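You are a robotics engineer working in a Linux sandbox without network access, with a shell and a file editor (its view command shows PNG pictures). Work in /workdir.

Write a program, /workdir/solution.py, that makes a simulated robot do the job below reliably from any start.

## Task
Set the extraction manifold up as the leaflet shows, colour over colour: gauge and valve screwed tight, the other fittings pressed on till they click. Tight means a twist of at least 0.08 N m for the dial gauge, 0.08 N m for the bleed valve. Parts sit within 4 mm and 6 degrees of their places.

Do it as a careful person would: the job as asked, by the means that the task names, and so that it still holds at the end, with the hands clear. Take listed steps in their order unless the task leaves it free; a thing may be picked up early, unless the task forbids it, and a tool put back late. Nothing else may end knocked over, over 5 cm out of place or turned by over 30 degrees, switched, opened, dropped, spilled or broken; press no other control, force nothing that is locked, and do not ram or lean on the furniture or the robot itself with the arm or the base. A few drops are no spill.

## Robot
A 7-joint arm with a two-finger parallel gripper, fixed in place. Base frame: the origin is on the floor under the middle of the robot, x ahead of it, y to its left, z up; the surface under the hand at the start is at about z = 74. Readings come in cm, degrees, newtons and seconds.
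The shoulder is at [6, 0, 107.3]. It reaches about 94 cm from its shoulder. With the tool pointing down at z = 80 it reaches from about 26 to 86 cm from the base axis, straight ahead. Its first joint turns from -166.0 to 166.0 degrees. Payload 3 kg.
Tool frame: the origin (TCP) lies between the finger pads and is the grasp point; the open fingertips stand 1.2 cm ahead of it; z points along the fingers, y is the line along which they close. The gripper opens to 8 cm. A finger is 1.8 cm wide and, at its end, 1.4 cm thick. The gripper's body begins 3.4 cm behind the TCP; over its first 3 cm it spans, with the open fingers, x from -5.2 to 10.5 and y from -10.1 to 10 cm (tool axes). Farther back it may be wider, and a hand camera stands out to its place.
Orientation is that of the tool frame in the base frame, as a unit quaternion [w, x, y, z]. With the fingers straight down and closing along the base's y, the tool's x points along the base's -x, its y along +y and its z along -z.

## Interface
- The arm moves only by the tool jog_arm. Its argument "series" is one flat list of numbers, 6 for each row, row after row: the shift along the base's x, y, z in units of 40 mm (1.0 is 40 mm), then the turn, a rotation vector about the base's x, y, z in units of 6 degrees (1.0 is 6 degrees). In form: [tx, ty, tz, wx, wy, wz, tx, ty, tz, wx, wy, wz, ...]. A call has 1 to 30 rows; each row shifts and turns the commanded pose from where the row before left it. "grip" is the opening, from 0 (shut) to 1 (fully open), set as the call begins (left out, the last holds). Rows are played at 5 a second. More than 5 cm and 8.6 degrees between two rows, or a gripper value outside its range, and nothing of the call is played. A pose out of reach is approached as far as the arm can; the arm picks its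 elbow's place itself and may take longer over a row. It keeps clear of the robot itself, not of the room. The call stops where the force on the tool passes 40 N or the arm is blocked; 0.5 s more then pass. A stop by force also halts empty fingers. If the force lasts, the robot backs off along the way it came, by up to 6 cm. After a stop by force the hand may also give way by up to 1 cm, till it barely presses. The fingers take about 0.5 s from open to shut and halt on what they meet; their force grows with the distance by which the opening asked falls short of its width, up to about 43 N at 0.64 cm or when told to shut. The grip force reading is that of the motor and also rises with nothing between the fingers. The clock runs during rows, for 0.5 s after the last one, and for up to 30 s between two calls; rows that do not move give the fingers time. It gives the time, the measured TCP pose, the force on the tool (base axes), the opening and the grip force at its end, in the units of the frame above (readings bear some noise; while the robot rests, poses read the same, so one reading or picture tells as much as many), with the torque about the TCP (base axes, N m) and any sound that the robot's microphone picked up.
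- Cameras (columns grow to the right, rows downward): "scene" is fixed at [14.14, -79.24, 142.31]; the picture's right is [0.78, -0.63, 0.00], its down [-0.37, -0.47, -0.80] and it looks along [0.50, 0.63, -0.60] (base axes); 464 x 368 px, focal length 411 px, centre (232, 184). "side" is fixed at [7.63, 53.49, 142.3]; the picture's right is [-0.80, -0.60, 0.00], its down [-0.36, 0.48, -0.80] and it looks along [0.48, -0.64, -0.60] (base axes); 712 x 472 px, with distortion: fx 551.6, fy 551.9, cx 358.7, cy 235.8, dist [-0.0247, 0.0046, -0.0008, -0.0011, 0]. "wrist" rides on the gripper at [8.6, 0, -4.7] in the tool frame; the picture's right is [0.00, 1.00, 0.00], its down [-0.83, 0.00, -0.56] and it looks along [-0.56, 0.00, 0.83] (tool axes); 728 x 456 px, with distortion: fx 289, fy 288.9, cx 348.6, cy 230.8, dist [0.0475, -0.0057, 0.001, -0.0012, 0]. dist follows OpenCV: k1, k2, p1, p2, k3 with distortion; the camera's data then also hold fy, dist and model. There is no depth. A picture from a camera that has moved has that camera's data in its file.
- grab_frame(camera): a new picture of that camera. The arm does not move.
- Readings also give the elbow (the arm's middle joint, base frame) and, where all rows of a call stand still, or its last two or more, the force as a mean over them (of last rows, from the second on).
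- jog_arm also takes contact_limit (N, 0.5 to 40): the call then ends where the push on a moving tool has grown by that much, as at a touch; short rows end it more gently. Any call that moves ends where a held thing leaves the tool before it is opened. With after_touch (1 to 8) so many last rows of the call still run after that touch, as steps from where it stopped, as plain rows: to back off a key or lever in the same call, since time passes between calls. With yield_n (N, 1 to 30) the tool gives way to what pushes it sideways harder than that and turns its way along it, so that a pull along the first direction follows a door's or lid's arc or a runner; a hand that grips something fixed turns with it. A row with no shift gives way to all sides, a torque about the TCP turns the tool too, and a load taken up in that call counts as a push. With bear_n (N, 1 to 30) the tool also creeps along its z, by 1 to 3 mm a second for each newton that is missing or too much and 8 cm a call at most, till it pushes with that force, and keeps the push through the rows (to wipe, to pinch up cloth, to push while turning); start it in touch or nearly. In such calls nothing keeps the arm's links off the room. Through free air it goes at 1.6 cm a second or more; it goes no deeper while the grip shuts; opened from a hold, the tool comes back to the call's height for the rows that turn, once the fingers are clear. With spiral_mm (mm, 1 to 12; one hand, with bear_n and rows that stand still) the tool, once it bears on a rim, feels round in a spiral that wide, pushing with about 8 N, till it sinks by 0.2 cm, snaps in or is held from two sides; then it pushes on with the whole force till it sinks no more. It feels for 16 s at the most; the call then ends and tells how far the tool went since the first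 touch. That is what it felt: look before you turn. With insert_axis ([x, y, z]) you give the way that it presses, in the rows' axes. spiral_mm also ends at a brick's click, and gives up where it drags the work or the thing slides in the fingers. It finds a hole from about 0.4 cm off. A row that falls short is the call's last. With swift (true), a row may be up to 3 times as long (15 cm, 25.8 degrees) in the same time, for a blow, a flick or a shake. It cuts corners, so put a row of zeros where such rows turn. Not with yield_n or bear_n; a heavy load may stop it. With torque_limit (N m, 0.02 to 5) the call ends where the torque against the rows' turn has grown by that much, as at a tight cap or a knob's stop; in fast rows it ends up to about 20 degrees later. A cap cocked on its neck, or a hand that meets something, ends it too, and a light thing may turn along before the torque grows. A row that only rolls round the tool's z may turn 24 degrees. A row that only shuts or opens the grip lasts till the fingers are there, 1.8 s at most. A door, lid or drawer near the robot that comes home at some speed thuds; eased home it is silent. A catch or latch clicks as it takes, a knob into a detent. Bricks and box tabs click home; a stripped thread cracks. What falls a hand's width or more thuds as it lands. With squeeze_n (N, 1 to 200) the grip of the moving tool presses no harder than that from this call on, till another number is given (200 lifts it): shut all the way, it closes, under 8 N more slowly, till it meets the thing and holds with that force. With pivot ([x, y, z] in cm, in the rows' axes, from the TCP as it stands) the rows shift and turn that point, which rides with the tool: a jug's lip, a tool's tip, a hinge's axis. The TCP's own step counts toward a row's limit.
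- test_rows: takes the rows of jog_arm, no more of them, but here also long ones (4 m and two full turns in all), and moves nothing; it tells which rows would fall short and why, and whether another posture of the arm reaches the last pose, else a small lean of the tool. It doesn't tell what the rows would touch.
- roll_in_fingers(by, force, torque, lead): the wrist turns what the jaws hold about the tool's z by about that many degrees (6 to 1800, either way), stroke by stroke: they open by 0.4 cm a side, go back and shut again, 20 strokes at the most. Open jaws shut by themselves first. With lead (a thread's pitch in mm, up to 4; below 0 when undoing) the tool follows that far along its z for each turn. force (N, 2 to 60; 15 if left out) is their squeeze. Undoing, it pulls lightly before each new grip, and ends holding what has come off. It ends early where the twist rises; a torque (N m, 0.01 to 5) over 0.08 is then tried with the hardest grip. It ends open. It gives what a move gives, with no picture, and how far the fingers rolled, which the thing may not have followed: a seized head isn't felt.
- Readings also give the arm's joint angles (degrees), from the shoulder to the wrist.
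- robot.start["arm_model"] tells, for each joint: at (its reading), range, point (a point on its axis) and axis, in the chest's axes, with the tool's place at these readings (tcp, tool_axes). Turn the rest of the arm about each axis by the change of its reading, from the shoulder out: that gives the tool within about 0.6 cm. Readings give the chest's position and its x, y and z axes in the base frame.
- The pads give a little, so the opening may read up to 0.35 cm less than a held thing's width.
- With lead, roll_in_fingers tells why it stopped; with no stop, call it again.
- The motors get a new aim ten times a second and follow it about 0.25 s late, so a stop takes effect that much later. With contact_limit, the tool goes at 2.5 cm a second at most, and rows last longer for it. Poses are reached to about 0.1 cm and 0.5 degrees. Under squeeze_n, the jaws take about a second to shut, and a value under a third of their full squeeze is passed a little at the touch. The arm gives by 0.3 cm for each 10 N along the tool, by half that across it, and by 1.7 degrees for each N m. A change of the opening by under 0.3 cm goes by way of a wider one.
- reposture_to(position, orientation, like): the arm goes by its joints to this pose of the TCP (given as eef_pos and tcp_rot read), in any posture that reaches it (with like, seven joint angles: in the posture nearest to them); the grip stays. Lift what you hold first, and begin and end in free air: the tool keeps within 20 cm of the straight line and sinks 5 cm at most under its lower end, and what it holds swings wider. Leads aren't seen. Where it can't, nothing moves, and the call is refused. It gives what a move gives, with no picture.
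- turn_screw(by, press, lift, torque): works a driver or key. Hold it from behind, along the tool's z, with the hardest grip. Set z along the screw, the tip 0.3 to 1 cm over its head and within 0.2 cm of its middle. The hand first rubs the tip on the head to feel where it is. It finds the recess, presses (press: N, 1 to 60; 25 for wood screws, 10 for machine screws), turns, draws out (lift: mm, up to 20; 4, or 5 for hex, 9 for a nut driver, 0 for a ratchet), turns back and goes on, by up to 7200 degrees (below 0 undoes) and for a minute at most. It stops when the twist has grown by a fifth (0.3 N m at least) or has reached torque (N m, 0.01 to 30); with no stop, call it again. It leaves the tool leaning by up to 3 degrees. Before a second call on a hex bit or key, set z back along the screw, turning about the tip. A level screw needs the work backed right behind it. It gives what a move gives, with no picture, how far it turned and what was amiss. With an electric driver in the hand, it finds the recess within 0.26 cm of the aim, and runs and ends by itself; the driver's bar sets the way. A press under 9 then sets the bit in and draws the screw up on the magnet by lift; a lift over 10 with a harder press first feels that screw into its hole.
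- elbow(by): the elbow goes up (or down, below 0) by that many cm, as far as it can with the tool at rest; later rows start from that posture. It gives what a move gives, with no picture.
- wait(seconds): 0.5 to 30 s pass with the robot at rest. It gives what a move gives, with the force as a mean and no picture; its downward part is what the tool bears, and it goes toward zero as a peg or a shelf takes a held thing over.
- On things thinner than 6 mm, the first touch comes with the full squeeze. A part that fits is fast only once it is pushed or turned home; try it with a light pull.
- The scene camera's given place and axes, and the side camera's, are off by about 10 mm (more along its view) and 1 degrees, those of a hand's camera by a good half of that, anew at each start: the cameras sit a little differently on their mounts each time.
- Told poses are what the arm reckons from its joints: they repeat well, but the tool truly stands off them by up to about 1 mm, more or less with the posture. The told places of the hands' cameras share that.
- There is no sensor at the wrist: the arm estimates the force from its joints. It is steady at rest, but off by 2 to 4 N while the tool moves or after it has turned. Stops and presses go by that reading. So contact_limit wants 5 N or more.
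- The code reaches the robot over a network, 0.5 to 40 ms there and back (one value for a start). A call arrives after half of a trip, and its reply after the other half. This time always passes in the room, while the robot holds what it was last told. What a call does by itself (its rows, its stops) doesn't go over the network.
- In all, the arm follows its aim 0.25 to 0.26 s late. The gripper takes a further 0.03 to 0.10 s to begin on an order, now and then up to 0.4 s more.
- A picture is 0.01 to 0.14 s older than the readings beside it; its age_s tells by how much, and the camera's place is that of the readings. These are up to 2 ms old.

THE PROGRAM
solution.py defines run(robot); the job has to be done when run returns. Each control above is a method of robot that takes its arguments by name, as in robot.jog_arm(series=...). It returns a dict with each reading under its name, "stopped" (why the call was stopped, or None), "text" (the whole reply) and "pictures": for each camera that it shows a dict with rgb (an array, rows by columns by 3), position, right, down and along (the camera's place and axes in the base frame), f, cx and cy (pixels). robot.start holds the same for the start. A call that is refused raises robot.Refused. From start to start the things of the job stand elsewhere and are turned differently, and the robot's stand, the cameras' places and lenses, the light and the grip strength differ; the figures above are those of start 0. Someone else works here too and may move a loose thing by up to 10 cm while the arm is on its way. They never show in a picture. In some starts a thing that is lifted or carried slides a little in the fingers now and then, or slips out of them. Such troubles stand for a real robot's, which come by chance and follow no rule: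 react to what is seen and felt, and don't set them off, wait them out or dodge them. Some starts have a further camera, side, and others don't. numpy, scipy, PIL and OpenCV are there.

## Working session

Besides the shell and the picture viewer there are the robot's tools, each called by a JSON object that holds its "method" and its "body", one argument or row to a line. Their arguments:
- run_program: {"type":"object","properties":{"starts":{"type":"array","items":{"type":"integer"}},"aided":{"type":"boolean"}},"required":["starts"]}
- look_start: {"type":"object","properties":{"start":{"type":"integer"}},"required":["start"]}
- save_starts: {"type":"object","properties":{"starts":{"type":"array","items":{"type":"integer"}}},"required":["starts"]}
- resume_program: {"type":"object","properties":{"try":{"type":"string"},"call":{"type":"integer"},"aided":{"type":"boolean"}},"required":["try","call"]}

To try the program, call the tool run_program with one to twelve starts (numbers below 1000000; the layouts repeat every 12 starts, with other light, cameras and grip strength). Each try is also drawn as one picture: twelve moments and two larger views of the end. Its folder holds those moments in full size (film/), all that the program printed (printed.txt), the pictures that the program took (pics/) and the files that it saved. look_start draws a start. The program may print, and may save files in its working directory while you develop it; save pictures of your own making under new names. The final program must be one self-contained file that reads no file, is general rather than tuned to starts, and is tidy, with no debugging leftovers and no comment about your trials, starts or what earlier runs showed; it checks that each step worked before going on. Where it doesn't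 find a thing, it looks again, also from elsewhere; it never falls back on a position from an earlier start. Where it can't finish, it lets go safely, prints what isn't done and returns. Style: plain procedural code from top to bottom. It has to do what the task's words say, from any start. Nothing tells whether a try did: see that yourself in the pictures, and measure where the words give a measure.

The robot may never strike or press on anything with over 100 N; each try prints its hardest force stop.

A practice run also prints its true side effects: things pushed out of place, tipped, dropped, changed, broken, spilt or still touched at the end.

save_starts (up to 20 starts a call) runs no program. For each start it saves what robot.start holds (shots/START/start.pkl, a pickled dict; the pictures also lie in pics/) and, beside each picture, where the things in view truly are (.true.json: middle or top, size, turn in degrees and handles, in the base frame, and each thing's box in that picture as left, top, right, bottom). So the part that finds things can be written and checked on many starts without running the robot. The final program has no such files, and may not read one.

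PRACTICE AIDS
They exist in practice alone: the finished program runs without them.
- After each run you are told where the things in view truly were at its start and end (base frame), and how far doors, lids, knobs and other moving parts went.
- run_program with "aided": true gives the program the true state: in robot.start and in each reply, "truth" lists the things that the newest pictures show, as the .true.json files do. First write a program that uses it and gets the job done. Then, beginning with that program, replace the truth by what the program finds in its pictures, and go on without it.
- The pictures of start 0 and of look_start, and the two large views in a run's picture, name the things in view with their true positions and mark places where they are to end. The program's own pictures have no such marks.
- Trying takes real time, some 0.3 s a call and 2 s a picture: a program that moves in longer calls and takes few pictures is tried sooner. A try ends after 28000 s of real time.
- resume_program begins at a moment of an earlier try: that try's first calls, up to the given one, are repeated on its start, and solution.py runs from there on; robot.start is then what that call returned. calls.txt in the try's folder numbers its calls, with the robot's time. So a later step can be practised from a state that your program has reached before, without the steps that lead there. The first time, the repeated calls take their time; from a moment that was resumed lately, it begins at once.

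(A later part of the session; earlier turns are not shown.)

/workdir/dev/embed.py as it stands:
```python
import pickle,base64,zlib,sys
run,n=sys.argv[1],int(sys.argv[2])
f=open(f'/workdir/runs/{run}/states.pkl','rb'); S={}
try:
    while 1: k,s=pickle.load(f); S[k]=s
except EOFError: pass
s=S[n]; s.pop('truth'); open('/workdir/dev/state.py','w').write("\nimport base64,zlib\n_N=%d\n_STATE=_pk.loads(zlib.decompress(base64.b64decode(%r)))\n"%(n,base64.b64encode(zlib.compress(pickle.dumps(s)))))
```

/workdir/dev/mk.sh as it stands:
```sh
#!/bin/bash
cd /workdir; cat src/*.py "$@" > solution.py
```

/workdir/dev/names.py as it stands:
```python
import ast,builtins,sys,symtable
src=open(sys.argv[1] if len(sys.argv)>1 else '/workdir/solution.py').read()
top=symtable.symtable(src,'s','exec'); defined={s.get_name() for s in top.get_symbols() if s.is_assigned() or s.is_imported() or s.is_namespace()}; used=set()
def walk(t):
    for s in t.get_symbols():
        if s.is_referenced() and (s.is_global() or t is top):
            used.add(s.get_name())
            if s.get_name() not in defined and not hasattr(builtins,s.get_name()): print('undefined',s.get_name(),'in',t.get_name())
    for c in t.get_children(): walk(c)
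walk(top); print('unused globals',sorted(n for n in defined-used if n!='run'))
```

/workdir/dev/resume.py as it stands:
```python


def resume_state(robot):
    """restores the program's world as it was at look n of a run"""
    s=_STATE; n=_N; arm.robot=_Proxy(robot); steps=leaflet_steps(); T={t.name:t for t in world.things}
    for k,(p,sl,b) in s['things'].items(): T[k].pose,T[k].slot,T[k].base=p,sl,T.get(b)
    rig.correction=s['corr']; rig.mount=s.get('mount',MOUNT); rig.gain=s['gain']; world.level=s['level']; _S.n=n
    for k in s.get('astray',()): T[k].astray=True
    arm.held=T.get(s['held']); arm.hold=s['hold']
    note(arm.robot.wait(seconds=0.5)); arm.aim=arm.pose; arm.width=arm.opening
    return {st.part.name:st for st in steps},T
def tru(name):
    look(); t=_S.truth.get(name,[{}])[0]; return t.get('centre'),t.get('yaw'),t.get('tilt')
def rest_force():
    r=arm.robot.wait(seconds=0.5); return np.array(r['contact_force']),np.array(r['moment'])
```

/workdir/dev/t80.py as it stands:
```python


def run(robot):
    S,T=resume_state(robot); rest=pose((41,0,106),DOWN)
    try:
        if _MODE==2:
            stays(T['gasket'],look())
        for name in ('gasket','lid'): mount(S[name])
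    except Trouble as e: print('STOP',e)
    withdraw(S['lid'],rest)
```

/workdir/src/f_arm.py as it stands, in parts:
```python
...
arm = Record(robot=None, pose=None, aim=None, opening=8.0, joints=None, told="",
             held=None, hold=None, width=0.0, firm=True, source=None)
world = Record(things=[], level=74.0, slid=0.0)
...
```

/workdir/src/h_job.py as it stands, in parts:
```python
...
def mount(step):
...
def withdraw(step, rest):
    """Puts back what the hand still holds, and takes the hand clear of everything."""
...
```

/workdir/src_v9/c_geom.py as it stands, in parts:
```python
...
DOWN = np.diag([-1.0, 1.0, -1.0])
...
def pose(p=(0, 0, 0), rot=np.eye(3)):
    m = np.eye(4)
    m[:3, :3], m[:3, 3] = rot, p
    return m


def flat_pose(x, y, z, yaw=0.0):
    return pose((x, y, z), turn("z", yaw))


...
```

```bash
cd /workdir && cut -c1-200 runs/073_start7011/log.txt | sed -n '8,$p'; echo "
_MODE=2" > dev/mode.py; dev/mk.sh dev/log.py dev/state.py dev/resume.py dev/mode.py dev/t80.py
```

```text
[138|227]    search_ben fit gasket 0.06 d [ 0.   -0.18 -0.   -0.   -0.    0.4 ] err [-2.78 -0.05  0.08] yaw 0.4 tilt 0.0/0
[138|227]    search_ben fit gasket 0.12 d [ 0.   -0.05 -0.   -0.   -0.    0.33] err [ 4.06 -0.05  0.08] yaw 0.3 tilt 0.0/0
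[140|231]    stays fit gasket 1.00 d [-0.02  0.01 -0.    0.03 -0.02 -0.11] err [ 0.05 -0.05  0.12] yaw 0.3 tilt 0.0/0
[142|236]    stays fit gasket 1.00 d [-0.08  0.02 -0.01 -0.   -0.    0.04] err [-0.03 -0.03  0.11] yaw 0.3 tilt 0.0/0
[147|242]    g fit gasket 0.52 d [-0.01 -0.01  0.05 -0.24  0.09  0.15] err [-0.08  0.04  0.13] yaw 0.4 tilt 0.2/0
[147|242]    g fit gasket 0.16 d [ 0.07  0.03  0.15  0.07 -2.65 -0.1 ] err [-0.04  0.07 -0.27] yaw 0.1 tilt 2.8/0
[147|242]    g fit gasket 0.42 d [ 0.01  0.07  0.3  -0.09  0.04  0.22] err [-0.06  0.11 -0.62] yaw 0.4 tilt 0.1/0
[147|242]    g fit gasket 0.62 d [-0.01 -0.01 -0.36 -0.37  0.16  0.14] err [-0.09  0.04  0.22] yaw 0.4 tilt 0.4/0
[147|242]  * picked w 1.22 loose heading 78 slant 0 lean 0 room 0.63 [0.  0.3]
[147|242]  * lay_down gasket
[150|252]    jog_arm stopped in row 9: the force on the tool changed by as much as was asked; the commanded pose now lies on the row's line, as far along as the tool got [] F [-1.0, 0.2, -1.3] w 1.22 
[155|257]    TRUTH gasket [35.9, 5.3, 77.5] -96.0 -> [43.0, 10.2, 74.5] -94.0 0
[155|257]    lay_down fit gasket 1.00 d [ 0.02 -0.01  0.04 -0.02  0.    0.1 ] err [-0.03  0.06  0.08] yaw -0.2 tilt 0.0/0
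[157|260]    stays fit rack 1.00 d [-0.06  0.02  0.05  0.04  0.02  0.34] err [-0.01  0.03  0.1 ] yaw 0.4 tilt 0.5/0
[159|262]    stays fit gasket 1.00 d [ 0.02 -0.01  0.01 -0.    0.    0.01] err [-0.01  0.04  0.09] yaw -0.2 tilt 0.0/0
[161|267]    stays fit gasket 0.76 d [-0.06 -0.01  0.02 -0.01 -0.   -0.  ] err [-0.07  0.03  0.11] yaw -0.2 tilt 0.1/0
[166|273]    g fit gasket 0.65 d [-0.04  0.01  0.03  0.28  0.1   0.22] err [-0.09 -0.02  0.09] yaw -0.3 tilt 0.1/0
[166|273]    picked w 1.22  heading 74 slant 0 lean 0 room 0.63 [0.  0.3]
[170|278]    g fit gasket 0.67 d [ 0.    0.01  0.06  0.37  0.23 -0.06] err [0.01 0.   0.1 ] yaw 0.1 tilt 0.7/0
[170|278]    stays fit rack 0.95 d [ 0.02 -0.   -0.05 -0.01  0.   -0.27] err [0.02 0.02 0.05] yaw 0.1 tilt 0.5/0
[177|290]   hooked [-0.07  0.1   0.14  0.17  0.    0.03]
[179|293]    TRUTH gasket [59.7, -10.2, 87.2] -94.0 -> [59.7, -10.2, 85.3] -94.0 0
[179|293]    in_place fit gasket 0.73 d [-0.09  0.02  0.05  0.72 -0.62 -0.31] err [-0.03 -0.02  0.17] yaw -0.3 tilt 1.0/0
[179|293]    in_place err [ 0.06 -0.03  0.12] yaw -0.0 tilt 0.0/0
[179|293] mount lid
[181|297]    stays fit gasket 0.77 d [ 0.02  0.04  0.01 -0.05  0.03  0.22] err [-0.01  0.02  0.18] yaw -0.1 tilt 0.9/0
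[183|300]    stays fit lid 0.86 d [-0.01  0.01  0.01  0.03 -0.02 -0.  ] err [ 0.03 -0.05  0.03] yaw -0.2 tilt 0.2/0
[185|303]    stays fit lid 0.81 d [ 0.02 -0.04  0.05 -0.02 -0.07 -0.04] err [ 0.05 -0.09  0.08] yaw -0.2 tilt 0.3/0
[190|309]    g fit lid 0.64 d [ 0.02  0.08  0.04  0.01 -0.14  0.1 ] err [ 0.01 -0.01  0.05] yaw -0.2 tilt 0.2/0
[190|309]    picked w 1.01  heading 95 slant 0 lean 0 room 4.19 [0.  0.3]
[194|315]    g fit lid 0.63 d [ 0.01  0.   -0.01  0.01 -0.05 -0.02] err [0.02 0.01 0.1 ] yaw -0.1 tilt 0.0/0
[205|333]   hooked [-0.03 -0.04  0.07  0.02 -0.09 -0.04]
[207|336]    TRUTH lid [59.7, -10.2, 90.0] -94.0 -> [59.7, -10.1, 86.3] -94.0 0
[207|336]    in_place fit lid 0.96 d [-0.06 -0.13 -0.   -0.29  0.03  0.12] err [ 0.05 -0.06  0.03] yaw 0.0 tilt 0.3/0
[207|336]    in_place err [0.11 0.05 0.03] yaw -0.1 tilt 0.0/0
```

{"method": "resume_program", "body": {
  "try": "069_start7011",
  "call": 132,
  "aided": true
}}

```text
start 7011: the program ran to its end; ended at 318 s after 59 calls; force stops 0; side effects: none; picture: runs/074_start7011/film.png
truly, at the start (base frame, cm): manifold tank middle [59.6, -10.2, 79.7], turned -94.0 degrees; collection rack middle [68.4, 15.3, 78.9], turned -88.0 degrees; tank gasket middle [43.1, 10.3, 74.5], turned -94.0 degrees; manifold lid middle [67.9, -38.8, 77.0], turned -114.0 degrees; red banded tube middle [86.0, 16.8, 78.9], turned -71.0 degrees; yellow banded tube middle [83.1, 25.1, 78.9], turned -71.0 degrees; green banded tube middle [87.5, 12.7, 78.9], turned -71.0 degrees; blue banded tube middle [84.5, 21.0, 78.9], turned -71.0 degrees; dial gauge middle [52.6, -28.2, 77.1], turned -102.0 degrees; bleed valve middle [50.9, -35.8, 76.9], turned -102.0 degrees; hose nipple middle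 [50.0, -40.1, 77.4], turned -102.0 degrees; port stopper middle [43.8, -43.3, 76.5], turned -102.0 degrees; port stopper middle [49.0, -44.4, 76.5], turned -102.0 degrees; red stopcock middle [46.2, -30.3, 77.2], turned -102.0 degrees; yellow stopcock middle [44.3, -38.9, 77.2], turned -102.0 degrees; green stopcock middle [47.1, -26.0, 77.2], turned -102.0 degrees
truly, at the end (base frame, cm): manifold tank middle [59.6, -10.2, 79.7], turned -94.0 degrees; collection rack middle [59.7, -10.1, 79.9], turned -94.0 degrees; tank gasket middle [59.7, -10.2, 85.3], turned -94.0 degrees; manifold lid middle [59.6, -10.2, 86.3], turned -94.0 degrees; red banded tube middle [58.1, -5.3, 79.7], turned -112.0 degrees; yellow banded tube middle [57.8, -8.5, 79.7], turned -94.0 degrees; green banded tube middle [57.7, -11.5, 79.7], turned -96.0 degrees; blue banded tube middle [57.4, -14.7, 79.7], turned -112.0 degrees; dial gauge middle [52.6, -28.2, 77.1], turned -102.0 degrees; bleed valve middle [50.9, -35.8, 76.9], turned -102.0 degrees; hose nipple middle [50.0, -40.1, 77.4], turned -102.0 degrees; port stopper middle [43.8, -43.3, 76.5], turned -102.0 degrees; port stopper middle [49.0, -44.4, 76.5], turned -102.0 degrees; red stopcock middle [46.2, -30.3, 77.2], turned -102.0 degrees; yellow stopcock middle [44.3, -38.9, 77.2], turned -102.0 degrees; green stopcock middle [47.1, -26.0, 77.2], turned -102.0 degrees
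```

```bash
cd /workdir && cut -c1-200 runs/074_start7011/log.txt; head -40 runs/074_start7011/joints.txt
```

```text
[132|217]    stays fit gasket 0.00 d [0. 0. 0. 0. 0. 0.] err [-5.47  6.67  0.04] yaw 1.7 tilt 0.0/0
[132|217] search_bench gasket
[134|222]    search_ben fit gasket 1.00 d [-0.11 -0.07  0.04 -0.   -0.01  0.5 ] err [ 0.1  -0.05  0.12] yaw 0.5 tilt 0.0/0
[134|222]    search_ben fit gasket 0.06 d [ 0.   -0.15 -0.   -0.   -0.    0.48] err [-3.02 -0.04  0.08] yaw 0.5 tilt 0.0/0
[134|222]    search_ben fit gasket 0.12 d [ 0.   -0.05 -0.   -0.   -0.    0.46] err [ 4.23 -0.04  0.08] yaw 0.5 tilt 0.0/0
[134|222] mount gasket
[136|226]    stays fit rack 1.00 d [-0.   -0.04 -0.03  0.05 -0.01  0.18] err [0.06 0.02 0.07] yaw -0.0 tilt 0.5/0
[138|229]    stays fit gasket 0.83 d [-0.06  0.05  0.02  0.01 -0.05 -0.16] err [ 0.03 -0.01  0.14] yaw 0.3 tilt 0.1/0
[140|233]    stays fit gasket 1.00 d [-0.05 -0.01 -0.01  0.   -0.02  0.06] err [-0.01 -0.02  0.13] yaw 0.4 tilt 0.1/0
[145|244]    g fit gasket 0.64 d [-0.06  0.01 -0.02  0.16  0.23 -0.04] err [-0.05 -0.    0.08] yaw 0.4 tilt 0.1/0
[145|244]    picked w 1.19  heading 78 slant 0 lean 0 room -0.5 [0.  0.3]
[146|246]  * short w 2 (row 2: joint 4 at its end (1 is at the shoulder); short by 1.7 cm and 0.0 degrees) [128.0, 56.5, -85.9, 173.8, 89.7, 56.4, -128.9]
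[149|250]    g fit gasket 0.64 d [0.   0.01 0.07 0.42 0.25 0.01] err [-0.01 -0.04  0.06] yaw -0.2 tilt 0.6/0
[149|250]    stays fit rack 1.00 d [-0.05 -0.06 -0.01 -0.01  0.02  0.03] err [ 0.01 -0.04  0.05] yaw 0.0 tilt 0.4/0
[156|261]   hooked [-0.02  0.04  0.07  0.02  0.3  -0.25]
[158|264]    TRUTH gasket [59.7, -10.3, 87.2] -94.0 -> [59.7, -10.2, 85.3] -94.0 0
[158|264]    in_place fit gasket 0.70 d [-0.07  0.01  0.02  0.43 -0.49 -0.32] err [-0.01 -0.03  0.14] yaw -0.3 tilt 0.6/0
[158|264]    in_place err [ 0.06 -0.03  0.12] yaw -0.0 tilt 0.0/0
[158|264] mount lid
[160|272]  * untwist [70.0, 64.1, -96.0] -> [0.2, -35.0, -0.3]
[162|276]    stays fit gasket 0.71 d [ 0.07 -0.    0.06 -0.04 -0.03  0.17] err [ 0.06 -0.03  0.2 ] yaw -0.2 tilt 0.6/0
[164|279]    stays fit lid 0.86 d [-0.01 -0.01  0.02  0.02 -0.02  0.  ] err [ 0.02 -0.07  0.05] yaw -0.2 tilt 0.2/0
[166|282]    stays fit lid 0.82 d [ 0.01  0.01  0.02  0.01 -0.05 -0.  ] err [ 0.03 -0.05  0.07] yaw -0.2 tilt 0.2/0
[171|288]    g fit lid 0.61 d [ 0.03  0.08  0.05 -0.01 -0.17  0.09] err [0.03 0.02 0.13] yaw -0.2 tilt 0.2/0
[171|288]    hold [ 0.   0.1  0.1 -0.  -0.2  0.1] err [0.03 0.02 0.13] yaw -0.2 tilt 0.2/0
[171|288]    picked w 1.01  heading 95 slant 0 lean 0 room 4.18 [0.  0.3]
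[175|294]    g fit lid 0.60 d [ 0.01  0.   -0.    0.01 -0.05 -0.01] err [ 0.04 -0.05  0.12] yaw 0.1 tilt 0.3/0
[186|312]   hooked [ 0.02 -0.06  0.07 -0.01 -0.09  0.02]
[188|315]    TRUTH lid [59.7, -10.2, 90.1] -94.0 -> [59.6, -10.2, 86.3] -94.0 0
[188|315]    in_place fit lid 0.94 d [-0.04 -0.16 -0.03 -0.34  0.    0.07] err [ 0.03 -0.06  0.02] yaw -0.1 tilt 0.3/0
[188|315]    in_place err [0.07 0.08 0.05] yaw -0.2 tilt 0.0/0
131 wait 38.01 8.16 80.35 74 | 20.5 5.1 -5.2 167.4 3.3 7.4 -73.7 | 16.62 3.09 137.98 
133 jog_arm 40.0 5.94 104.07 -8 | 4.5 -35.1 5.2 156.7 3.7 58.1 6.6 | -5.49 -0.21 137.92 
135 jog_arm 54.68 -9.93 99.07 96 | 8.8 -2.7 -20.3 134.2 -1.1 48.6 -96.6 | 12.6 -1.88 139.2 
137 jog_arm 37.16 3.9 89.31 78 | 13.6 -20.0 -8.1 171.3 -6.2 28.6 -73.0 | 3.19 -1.9 139.79 
139 jog_arm 37.21 4.0 80.38 78 | 16.1 3.5 -7.9 170.0 2.8 6.6 -79.1 | 16.01 1.69 138.29 
141 jog_arm 30.72 3.3 79.49 78 | 112.6 30.7 -76.1 171.4 88.8 29.7 -134.6 | 6.49 19.6 133.41 
142 jog_arm 30.72 3.33 75.89 78 | 99.9 38.2 -60.5 166.8 102.1 33.4 -143.3 | 9.2 23.61 129.61 
143 jog_arm 30.72 3.33 75.89 78 | 99.8 38.2 -60.5 166.8 102.1 33.4 -143.3 | 9.2 23.61 129.61 
144 jog_arm 30.68 3.36 78.91 78 | 109.6 31.0 -72.7 170.6 90.9 29.4 -136.1 | 7.31 19.91 133.1 
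146 jog_arm 30.83 3.34 82.22 78 | 128.0 56.5 -85.9 173.8 89.7 56.4 -128.9 | -3.89 26.1 124.2 SHORT
147 jog_arm 54.56 -12.49 89.88 99 | 66.5 53.0 -83.1 131.8 64.1 61.7 -142.2 | 23.8 20.38 125.5 
148 jog_arm 54.48 -12.49 88.49 99 | 65.3 53.3 -80.9 131.9 65.3 60.4 -142.8 | 24.3 20.31 125.2 
150 jog_arm 53.99 -12.86 88.11 99 | 65.3 51.9 -80.6 133.9 68.2 58.1 -145.6 | 24.1 20.0 125.68 
151 jog_arm 53.96 -12.85 87.1 99 | 64.3 52.6 -79.1 133.7 69.8 57.7 -146.5 | 24.61 20.0 125.21 
152 jog_arm 54.52 -12.32 87.09 99 | 64.4 52.9 -78.7 132.8 69.3 57.9 -145.2 | 24.62 20.1 125.1 
153 jog_arm 54.63 -12.27 86.95 99 | 63.8 54.2 -78.4 131.2 66.3 59.6 -142.7 | 24.99 20.32 124.51 
154 jog_arm 54.53 -12.41 86.75 99 | 63.7 54.8 -78.4 131.4 67.2 59.8 -143.3 | 25.09 20.4 124.2 
155 jog_arm 54.53 -12.4 86.75 99 | 63.8 54.7 -78.4 131.4 67.1 59.8 -143.3 | 25.09 20.4 124.2 
156 jog_arm 54.47 -12.38 91.03 99 | 67.5 53.0 -85.0 131.5 62.4 63.4 -141.3 | 23.39 20.58 125.69 
157 jog_arm 54.5 -12.4 96.65 9 | 70.0 64.1 -96.0 129.2 65.9 78.5 -54.1 | 23.31 23.51 121.9 
159 jog_arm 42.02 0.08 109.98 0 | 102.7 74.2 -126.2 142.5 51.6 97.4 -47.7 | 6.1 29.8 120.58 
160 reposture_to 41.98 -0.04 110.0 0 | 0.2 -35.0 -0.3 147.6 -0.2 67.5 0.1 | -5.31 -0.09 137.91 
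161 jog_arm 54.72 -9.69 99.08 96 | 9.5 -2.9 -20.7 134.6 -1.2 48.0 -96.1 | 12.49 -1.9 139.3 
163 jog_arm 68.86 -39.1 89.9 95 | -16.5 47.3 -21.6 76.2 18.5 59.8 -106.8 | 32.38 -11.0 123.1 
165 jog_arm 68.82 -39.08 83.96 95 | -16.4 52.6 -21.4 76.3 21.1 54.9 -108.1 | 33.71 -11.3 120.41 
167 jog_arm 68.83 -39.1 82.95 95 | -16.7 53.6 -21.1 76.1 21.2 54.1 -108.1 | 33.89 -11.48 119.91 
168 jog_arm 68.83 -39.07 79.41 95 | -17.6 57.1 -19.9 75.0 21.7 51.5 -108.3 | 34.51 -11.91 117.99 
169 jog_arm 68.83 -39.08 79.41 95 | -17.6 57.2 -19.9 74.8 21.6 51.7 -108.2 | 34.49 -12.01 117.89 
170 jog_arm 68.82 -39.04 82.43 95 | -17.2 53.8 -20.3 76.2 20.7 53.5 -107.9 | 33.9 -11.59 119.72 
172 jog_arm 68.85 -39.15 87.44 95 | -16.9 49.3 -21.0 76.5 19.1 57.5 -107.1 | 32.9 -11.2 122.08 
173 jog_arm 60.59 -10.12 94.01 95 | 6.9 11.8 -17.8 124.8 5.7 44.4 -100.3 | 20.31 -0.81 136.6 
174 jog_arm 60.57 -10.16 92.52 96 | 6.6 13.3 -17.4 125.3 6.5 42.4 -101.3 | 21.11 -0.71 136.2 
176 jog_arm 60.03 -10.12 95.29 95 | 5.4 6.7 -16.6 132.1 11.8 33.7 -106.0 | 17.7 -1.31 137.8 
177 jog_arm 60.07 -10.19 93.04 95 | 4.7 9.3 -15.8 132.5 14.8 30.9 -108.6 | 19.1 -1.21 137.2 
178 jog_arm 60.07 -10.08 91.48 95 | 7.9 11.4 -18.5 132.7 17.8 29.1 -110.8 | 20.09 -0.7 136.7 
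179 jog_arm 60.03 -10.58 91.53 95 | 7.4 11.4 -18.6 132.5 18.2 29.3 -111.6 | 20.1 -0.81 136.69 
180 jog_arm 60.04 -10.24 90.93 96 | 9.7 12.1 -20.0 133.2 12.5 27.1 -106.4 | 20.5 -0.39 136.61 
181 jog_arm 59.62 -10.18 91.03 96 | 9.9 11.2 -20.1 134.6 12.2 26.0 -106.1 | 19.98 -0.39 136.8 
182 jog_arm 60.44 -10.24 90.33 95 | 9.7 15.8 -20.5 126.3 9.7 39.1 -103.5 | 22.29 -0.1 135.6 
183 jog_arm 60.48 -10.16 89.54 95 | 9.5 16.8 -20.1 126.1 10.3 38.6 -103.8 | 22.81 -0.07 135.3 
```

```bash
cd /workdir && python3 dev/embed.py 070_start7011 137 && cat > dev/t81.py <<'E'


def run(robot):
    S,T=resume_state(robot); rest=pose((41,0,106),DOWN); arm.source=(None,flat_pose(43.1,10.3,world.level,-94))
    try:
        for name in ('gasket','lid'): mount(S[name])
    except Trouble as e: print('STOP',e)
    withdraw(S['lid'],rest)
E
dev/mk.sh dev/log.py dev/state.py dev/resume.py dev/t81.py; python3 -c "import solution"
```

```text
(no output)
```

{"method": "resume_program", "body": {
  "try": "069_start7011",
  "call": 147,
  "aided": true
}}

```text
start 7011: the program ran to its end; ended at 340 s after 54 calls; force stops 0; side effects: none; picture: runs/075_start7011/film.png
truly, at the start (base frame, cm): manifold tank middle [59.6, -10.2, 79.7], turned -94.0 degrees; collection rack middle [68.4, 15.3, 78.9], turned -88.0 degrees; tank gasket middle [43.1, 10.3, 74.5], turned -94.0 degrees; manifold lid middle [67.9, -38.8, 77.0], turned -114.0 degrees; red banded tube middle [86.0, 16.8, 78.9], turned -71.0 degrees; yellow banded tube middle [83.1, 25.1, 78.9], turned -71.0 degrees; green banded tube middle [87.5, 12.7, 78.9], turned -71.0 degrees; blue banded tube middle [84.5, 21.0, 78.9], turned -71.0 degrees; dial gauge middle [52.6, -28.2, 77.1], turned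 -102.0 degrees; bleed valve middle [50.9, -35.8, 76.9], turned -102.0 degrees; hose nipple middle [50.0, -40.1, 77.4], turned -102.0 degrees; port stopper middle [43.8, -43.3, 76.5], turned -102.0 degrees; port stopper middle [49.0, -44.4, 76.5], turned -102.0 degrees; red stopcock middle [46.2, -30.3, 77.2], turned -102.0 degrees; yellow stopcock middle [44.3, -38.9, 77.2], turned -102.0 degrees; green stopcock middle [47.1, -26.0, 77.2], turned -102.0 degrees
truly, at the end (base frame, cm): manifold tank middle [66.3, -12.6, 79.7], turned -94.0 degrees; collection rack middle [66.2, -12.5, 79.9], turned -94.0 degrees; tank gasket middle [66.2, -12.6, 85.3], turned -94.0 degrees; manifold lid middle [66.2, -12.6, 86.3], turned -94.0 degrees; red banded tube middle [64.5, -7.7, 79.7], turned -110.0 degrees; yellow banded tube middle [64.3, -10.9, 79.7], turned -94.0 degrees; green banded tube middle [64.1, -13.9, 79.7], turned -94.0 degrees; blue banded tube middle [63.8, -17.1, 79.7], turned -114.0 degrees; dial gauge middle [52.6, -28.2, 77.1], turned -102.0 degrees; bleed valve middle [50.9, -35.8, 76.9], turned -102.0 degrees; hose nipple middle [50.0, -40.1, 77.4], turned -102.0 degrees; port stopper middle [43.8, -43.3, 76.5], turned -102.0 degrees; port stopper middle [49.0, -44.4, 76.5], turned -102.0 degrees; red stopcock middle [46.2, -30.3, 77.2], turned -102.0 degrees; yellow stopcock middle [44.3, -38.9, 77.2], turned -102.0 degrees; green stopcock middle [47.1, -26.0, 77.2], turned -102.0 degrees
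```

```bash
cd /workdir && cut -c1-200 runs/075_start7011/log.txt; dev/mk.sh; python3 dev/names.py; awk 'length>120' solution.py | wc -l; diff dev/solution_068.py solution.py
```

```text
[138|254] mount gasket
[140|254]    g fit gasket 0.78 d [-0.1  -0.02 -0.03  0.17 -1.68  0.74] err [-0.05 -0.02  0.09] yaw -0.1 tilt 1.6/2
[140|254]    hold [-0.1 -0.  -0.   0.2 -1.7  0.7] err [-0.05 -0.02  0.09] yaw -0.1 tilt 1.6/2
[140|254]    stays fit rack 0.08 d [ 0.25  0.54 -0.   -0.    0.    0.17] err [-1.63 -6.04  0.14] yaw -0.0 tilt 0.4/0
[140|254] search_bench rack
[144|262]    search_ben fit rack 0.44 d [ 1.16 -0.35 -0.02 -0.02  0.01 -0.58] err [ 0.07 -0.21  0.07] yaw 0.4 tilt 0.0/0
[146|266]    search_ben fit rack 0.19 d [-0.01  1.15  0.01  0.    0.   -3.72] err [1.63 3.27 0.1 ] yaw -5.7 tilt 0.0/0
[148|269]    search_ben fit rack 0.64 d [-0.02 -0.23 -0.06  0.02 -0.01 -0.91] err [ 0.08 -0.22  0.04] yaw 0.1 tilt 0.0/0
[151|275]    g fit gasket 0.83 d [ 0.07  0.02 -0.17  0.12 -2.32 -0.51] err [-0.08 -0.02  0.05] yaw 0.4 tilt 2.5/3
[151|275]    hold [ 0.1  0.  -0.2  0.1 -2.3 -0.5] err [-0.08 -0.02  0.05] yaw 0.4 tilt 2.5/3
[151|275]    stays fit rack 0.97 d [-0.06  0.11 -0.   -0.01  0.01  0.1 ] err [ 0.02 -0.11  0.04] yaw 0.2 tilt 0.0/0
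[158|286]   hooked [-0.05  0.18  0.15  0.18 -0.02 -0.03]
[160|290]    TRUTH gasket [65.9, -12.8, 86.9] -95.0 -> [66.2, -12.6, 85.3] -94.0 0
[160|290]    in_place fit gasket 0.71 d [-0.04  0.21  0.03  0.83  0.28 -0.01] err [ 0.05 -0.08  0.1 ] yaw 0.3 tilt 0.9/0
[160|290]    in_place err [ 0.08 -0.28  0.07] yaw 0.3 tilt 0.0/0
[160|290] mount lid
[162|295]  * untwist [-121.6, -62.8, 90.0] -> [0.0, -35.2, -0.1]
[164|299]    stays fit gasket 0.91 d [ 0.02  0.03 -0.01 -0.03  0.   -0.33] err [ 0.07 -0.04  0.09] yaw -0.1 tilt 0.9/0
[166|301]    stays fit lid 0.89 d [-0.01  0.    0.01  0.02 -0.03  0.  ] err [ 0.02 -0.06  0.04] yaw -0.2 tilt 0.2/0
[168|305]    stays fit lid 0.82 d [ 0.01  0.    0.04 -0.01 -0.05 -0.01] err [ 0.03 -0.06  0.08] yaw -0.2 tilt 0.3/0
[173|311]    g fit lid 0.60 d [ 0.01  0.07  0.05 -0.12 -0.06  0.11] err [ 0.05 -0.01  0.06] yaw -0.3 tilt 0.2/0
[173|311]    picked w 1.01  heading 95 slant 0 lean 0 room 4.18 [0.  0.3]
[177|316]    g fit lid 0.64 d [ 0.    0.01 -0.01  0.08 -0.03 -0.02] err [0.02 0.   0.11] yaw -0.0 tilt 0.1/0
[188|334]   hooked [ 0.07 -0.01  0.18  0.03 -0.14  0.17]
[190|338]    TRUTH lid [66.2, -12.6, 90.0] -94.0 -> [66.2, -12.6, 86.3] -94.0 0
[190|338]    in_place fit lid 0.94 d [ 0.03 -0.04  0.1  -0.16  0.03  0.14] err [ 0.09 -0.05  0.04] yaw 0.1 tilt 0.2/0
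[190|338]    in_place err [ 0.06 -0.02 -0.06] yaw -0.1 tilt 0.0/0
unused globals []
0
608a609,613
> def cramp(tool):
>     """By how much the wrist would be too near the shoulder, as the tool rises from this pose."""
>     return 22.5 - np.linalg.norm((wrist_of(tool) - SHOULDER)[:2])
> 
> 
610c615,616
<     """The pose, drawn toward the robot as far as need be."""
---
>     """The pose, drawn toward the robot or away from it as far as need be."""
>     outward = np.r_[0.5 * tool[:2, 3] / np.hypot(*tool[:2, 3]), 0]
612c618,620
<         tool = pose(np.r_[-0.5 * tool[:2, 3] / np.hypot(*tool[:2, 3]), 0]) @ tool
---
>         tool = pose(-outward) @ tool
>     while cramp(tool) > 0:
>         tool = pose(outward) @ tool
657c665
<     """How much room there is to spare with the tool at this pose: below 0 it is too tight or too far."""
---
>     """How much room there is to spare with the tool at this pose: below 0 it is too tight, far or near."""
664c672
<                clearance(apply(tool, finger_points(opening)), part))
---
>                clearance(apply(tool, finger_points(opening)), part), max(-0.5, -cramp(tool)))
698c706,711
<     if not close(arm.aim, end, 1, 5):  # a row that falls short ends the call
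---
>     if arm.aim[2, 3] < height - 1.5:  # a row that falls short ends the call
>         approach(within_reach(arm.aim))
>         approach(within_reach(raised(arm.aim, height - arm.aim[2, 3])))
>     if arm.aim[2, 3] < height - 1.5:
>         raise Trouble("the hand does not get high enough to pass over things")
>     if not close(arm.aim, end, 1, 5):
1584c1597,1598
<     A big part hides its seat, which was looked at before it was picked up."""
---
>     The rack and the lid hide their seats, which were looked at before they were picked up."""
>     hidden = step.part.name in ("rack", "lid")
1595c1609
<         if step.big or aslant or stays(landmark_of(step), view):
---
>         if hidden or aslant or stays(landmark_of(step), view):
1776,1777c1790,1793
<     grasp = inverse(arm.hold)
<     tool = righting_spot(step) if sidelong(step, grasp) else step.home @ grasp if step.big else free_spot(step)
---
>     """Sets the part down where it can be grasped better, a big one where it stood at first, and finds it again."""
>     part, grasp = step.part, inverse(arm.hold)
>     at_home = step.big and not sidelong(step, grasp)
>     tool = step.home @ grasp if at_home else righting_spot(step) if step.big else free_spot(step)
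1781c1797,1800
<     find_stray(step.part)
---
>     if at_home:
>         part.pose, part.astray = step.home, False
>     if not (at_home and seen(part, look_down_from(step.home @ step.grasps[0].pose, grip=1))):
>         find_stray(part)
```

```bash
cd /workdir && cp solution.py dev/solution_076.py && cp -r src src_v10 && grep -c "_LOG\|truth" solution.py
```

```text
0
```

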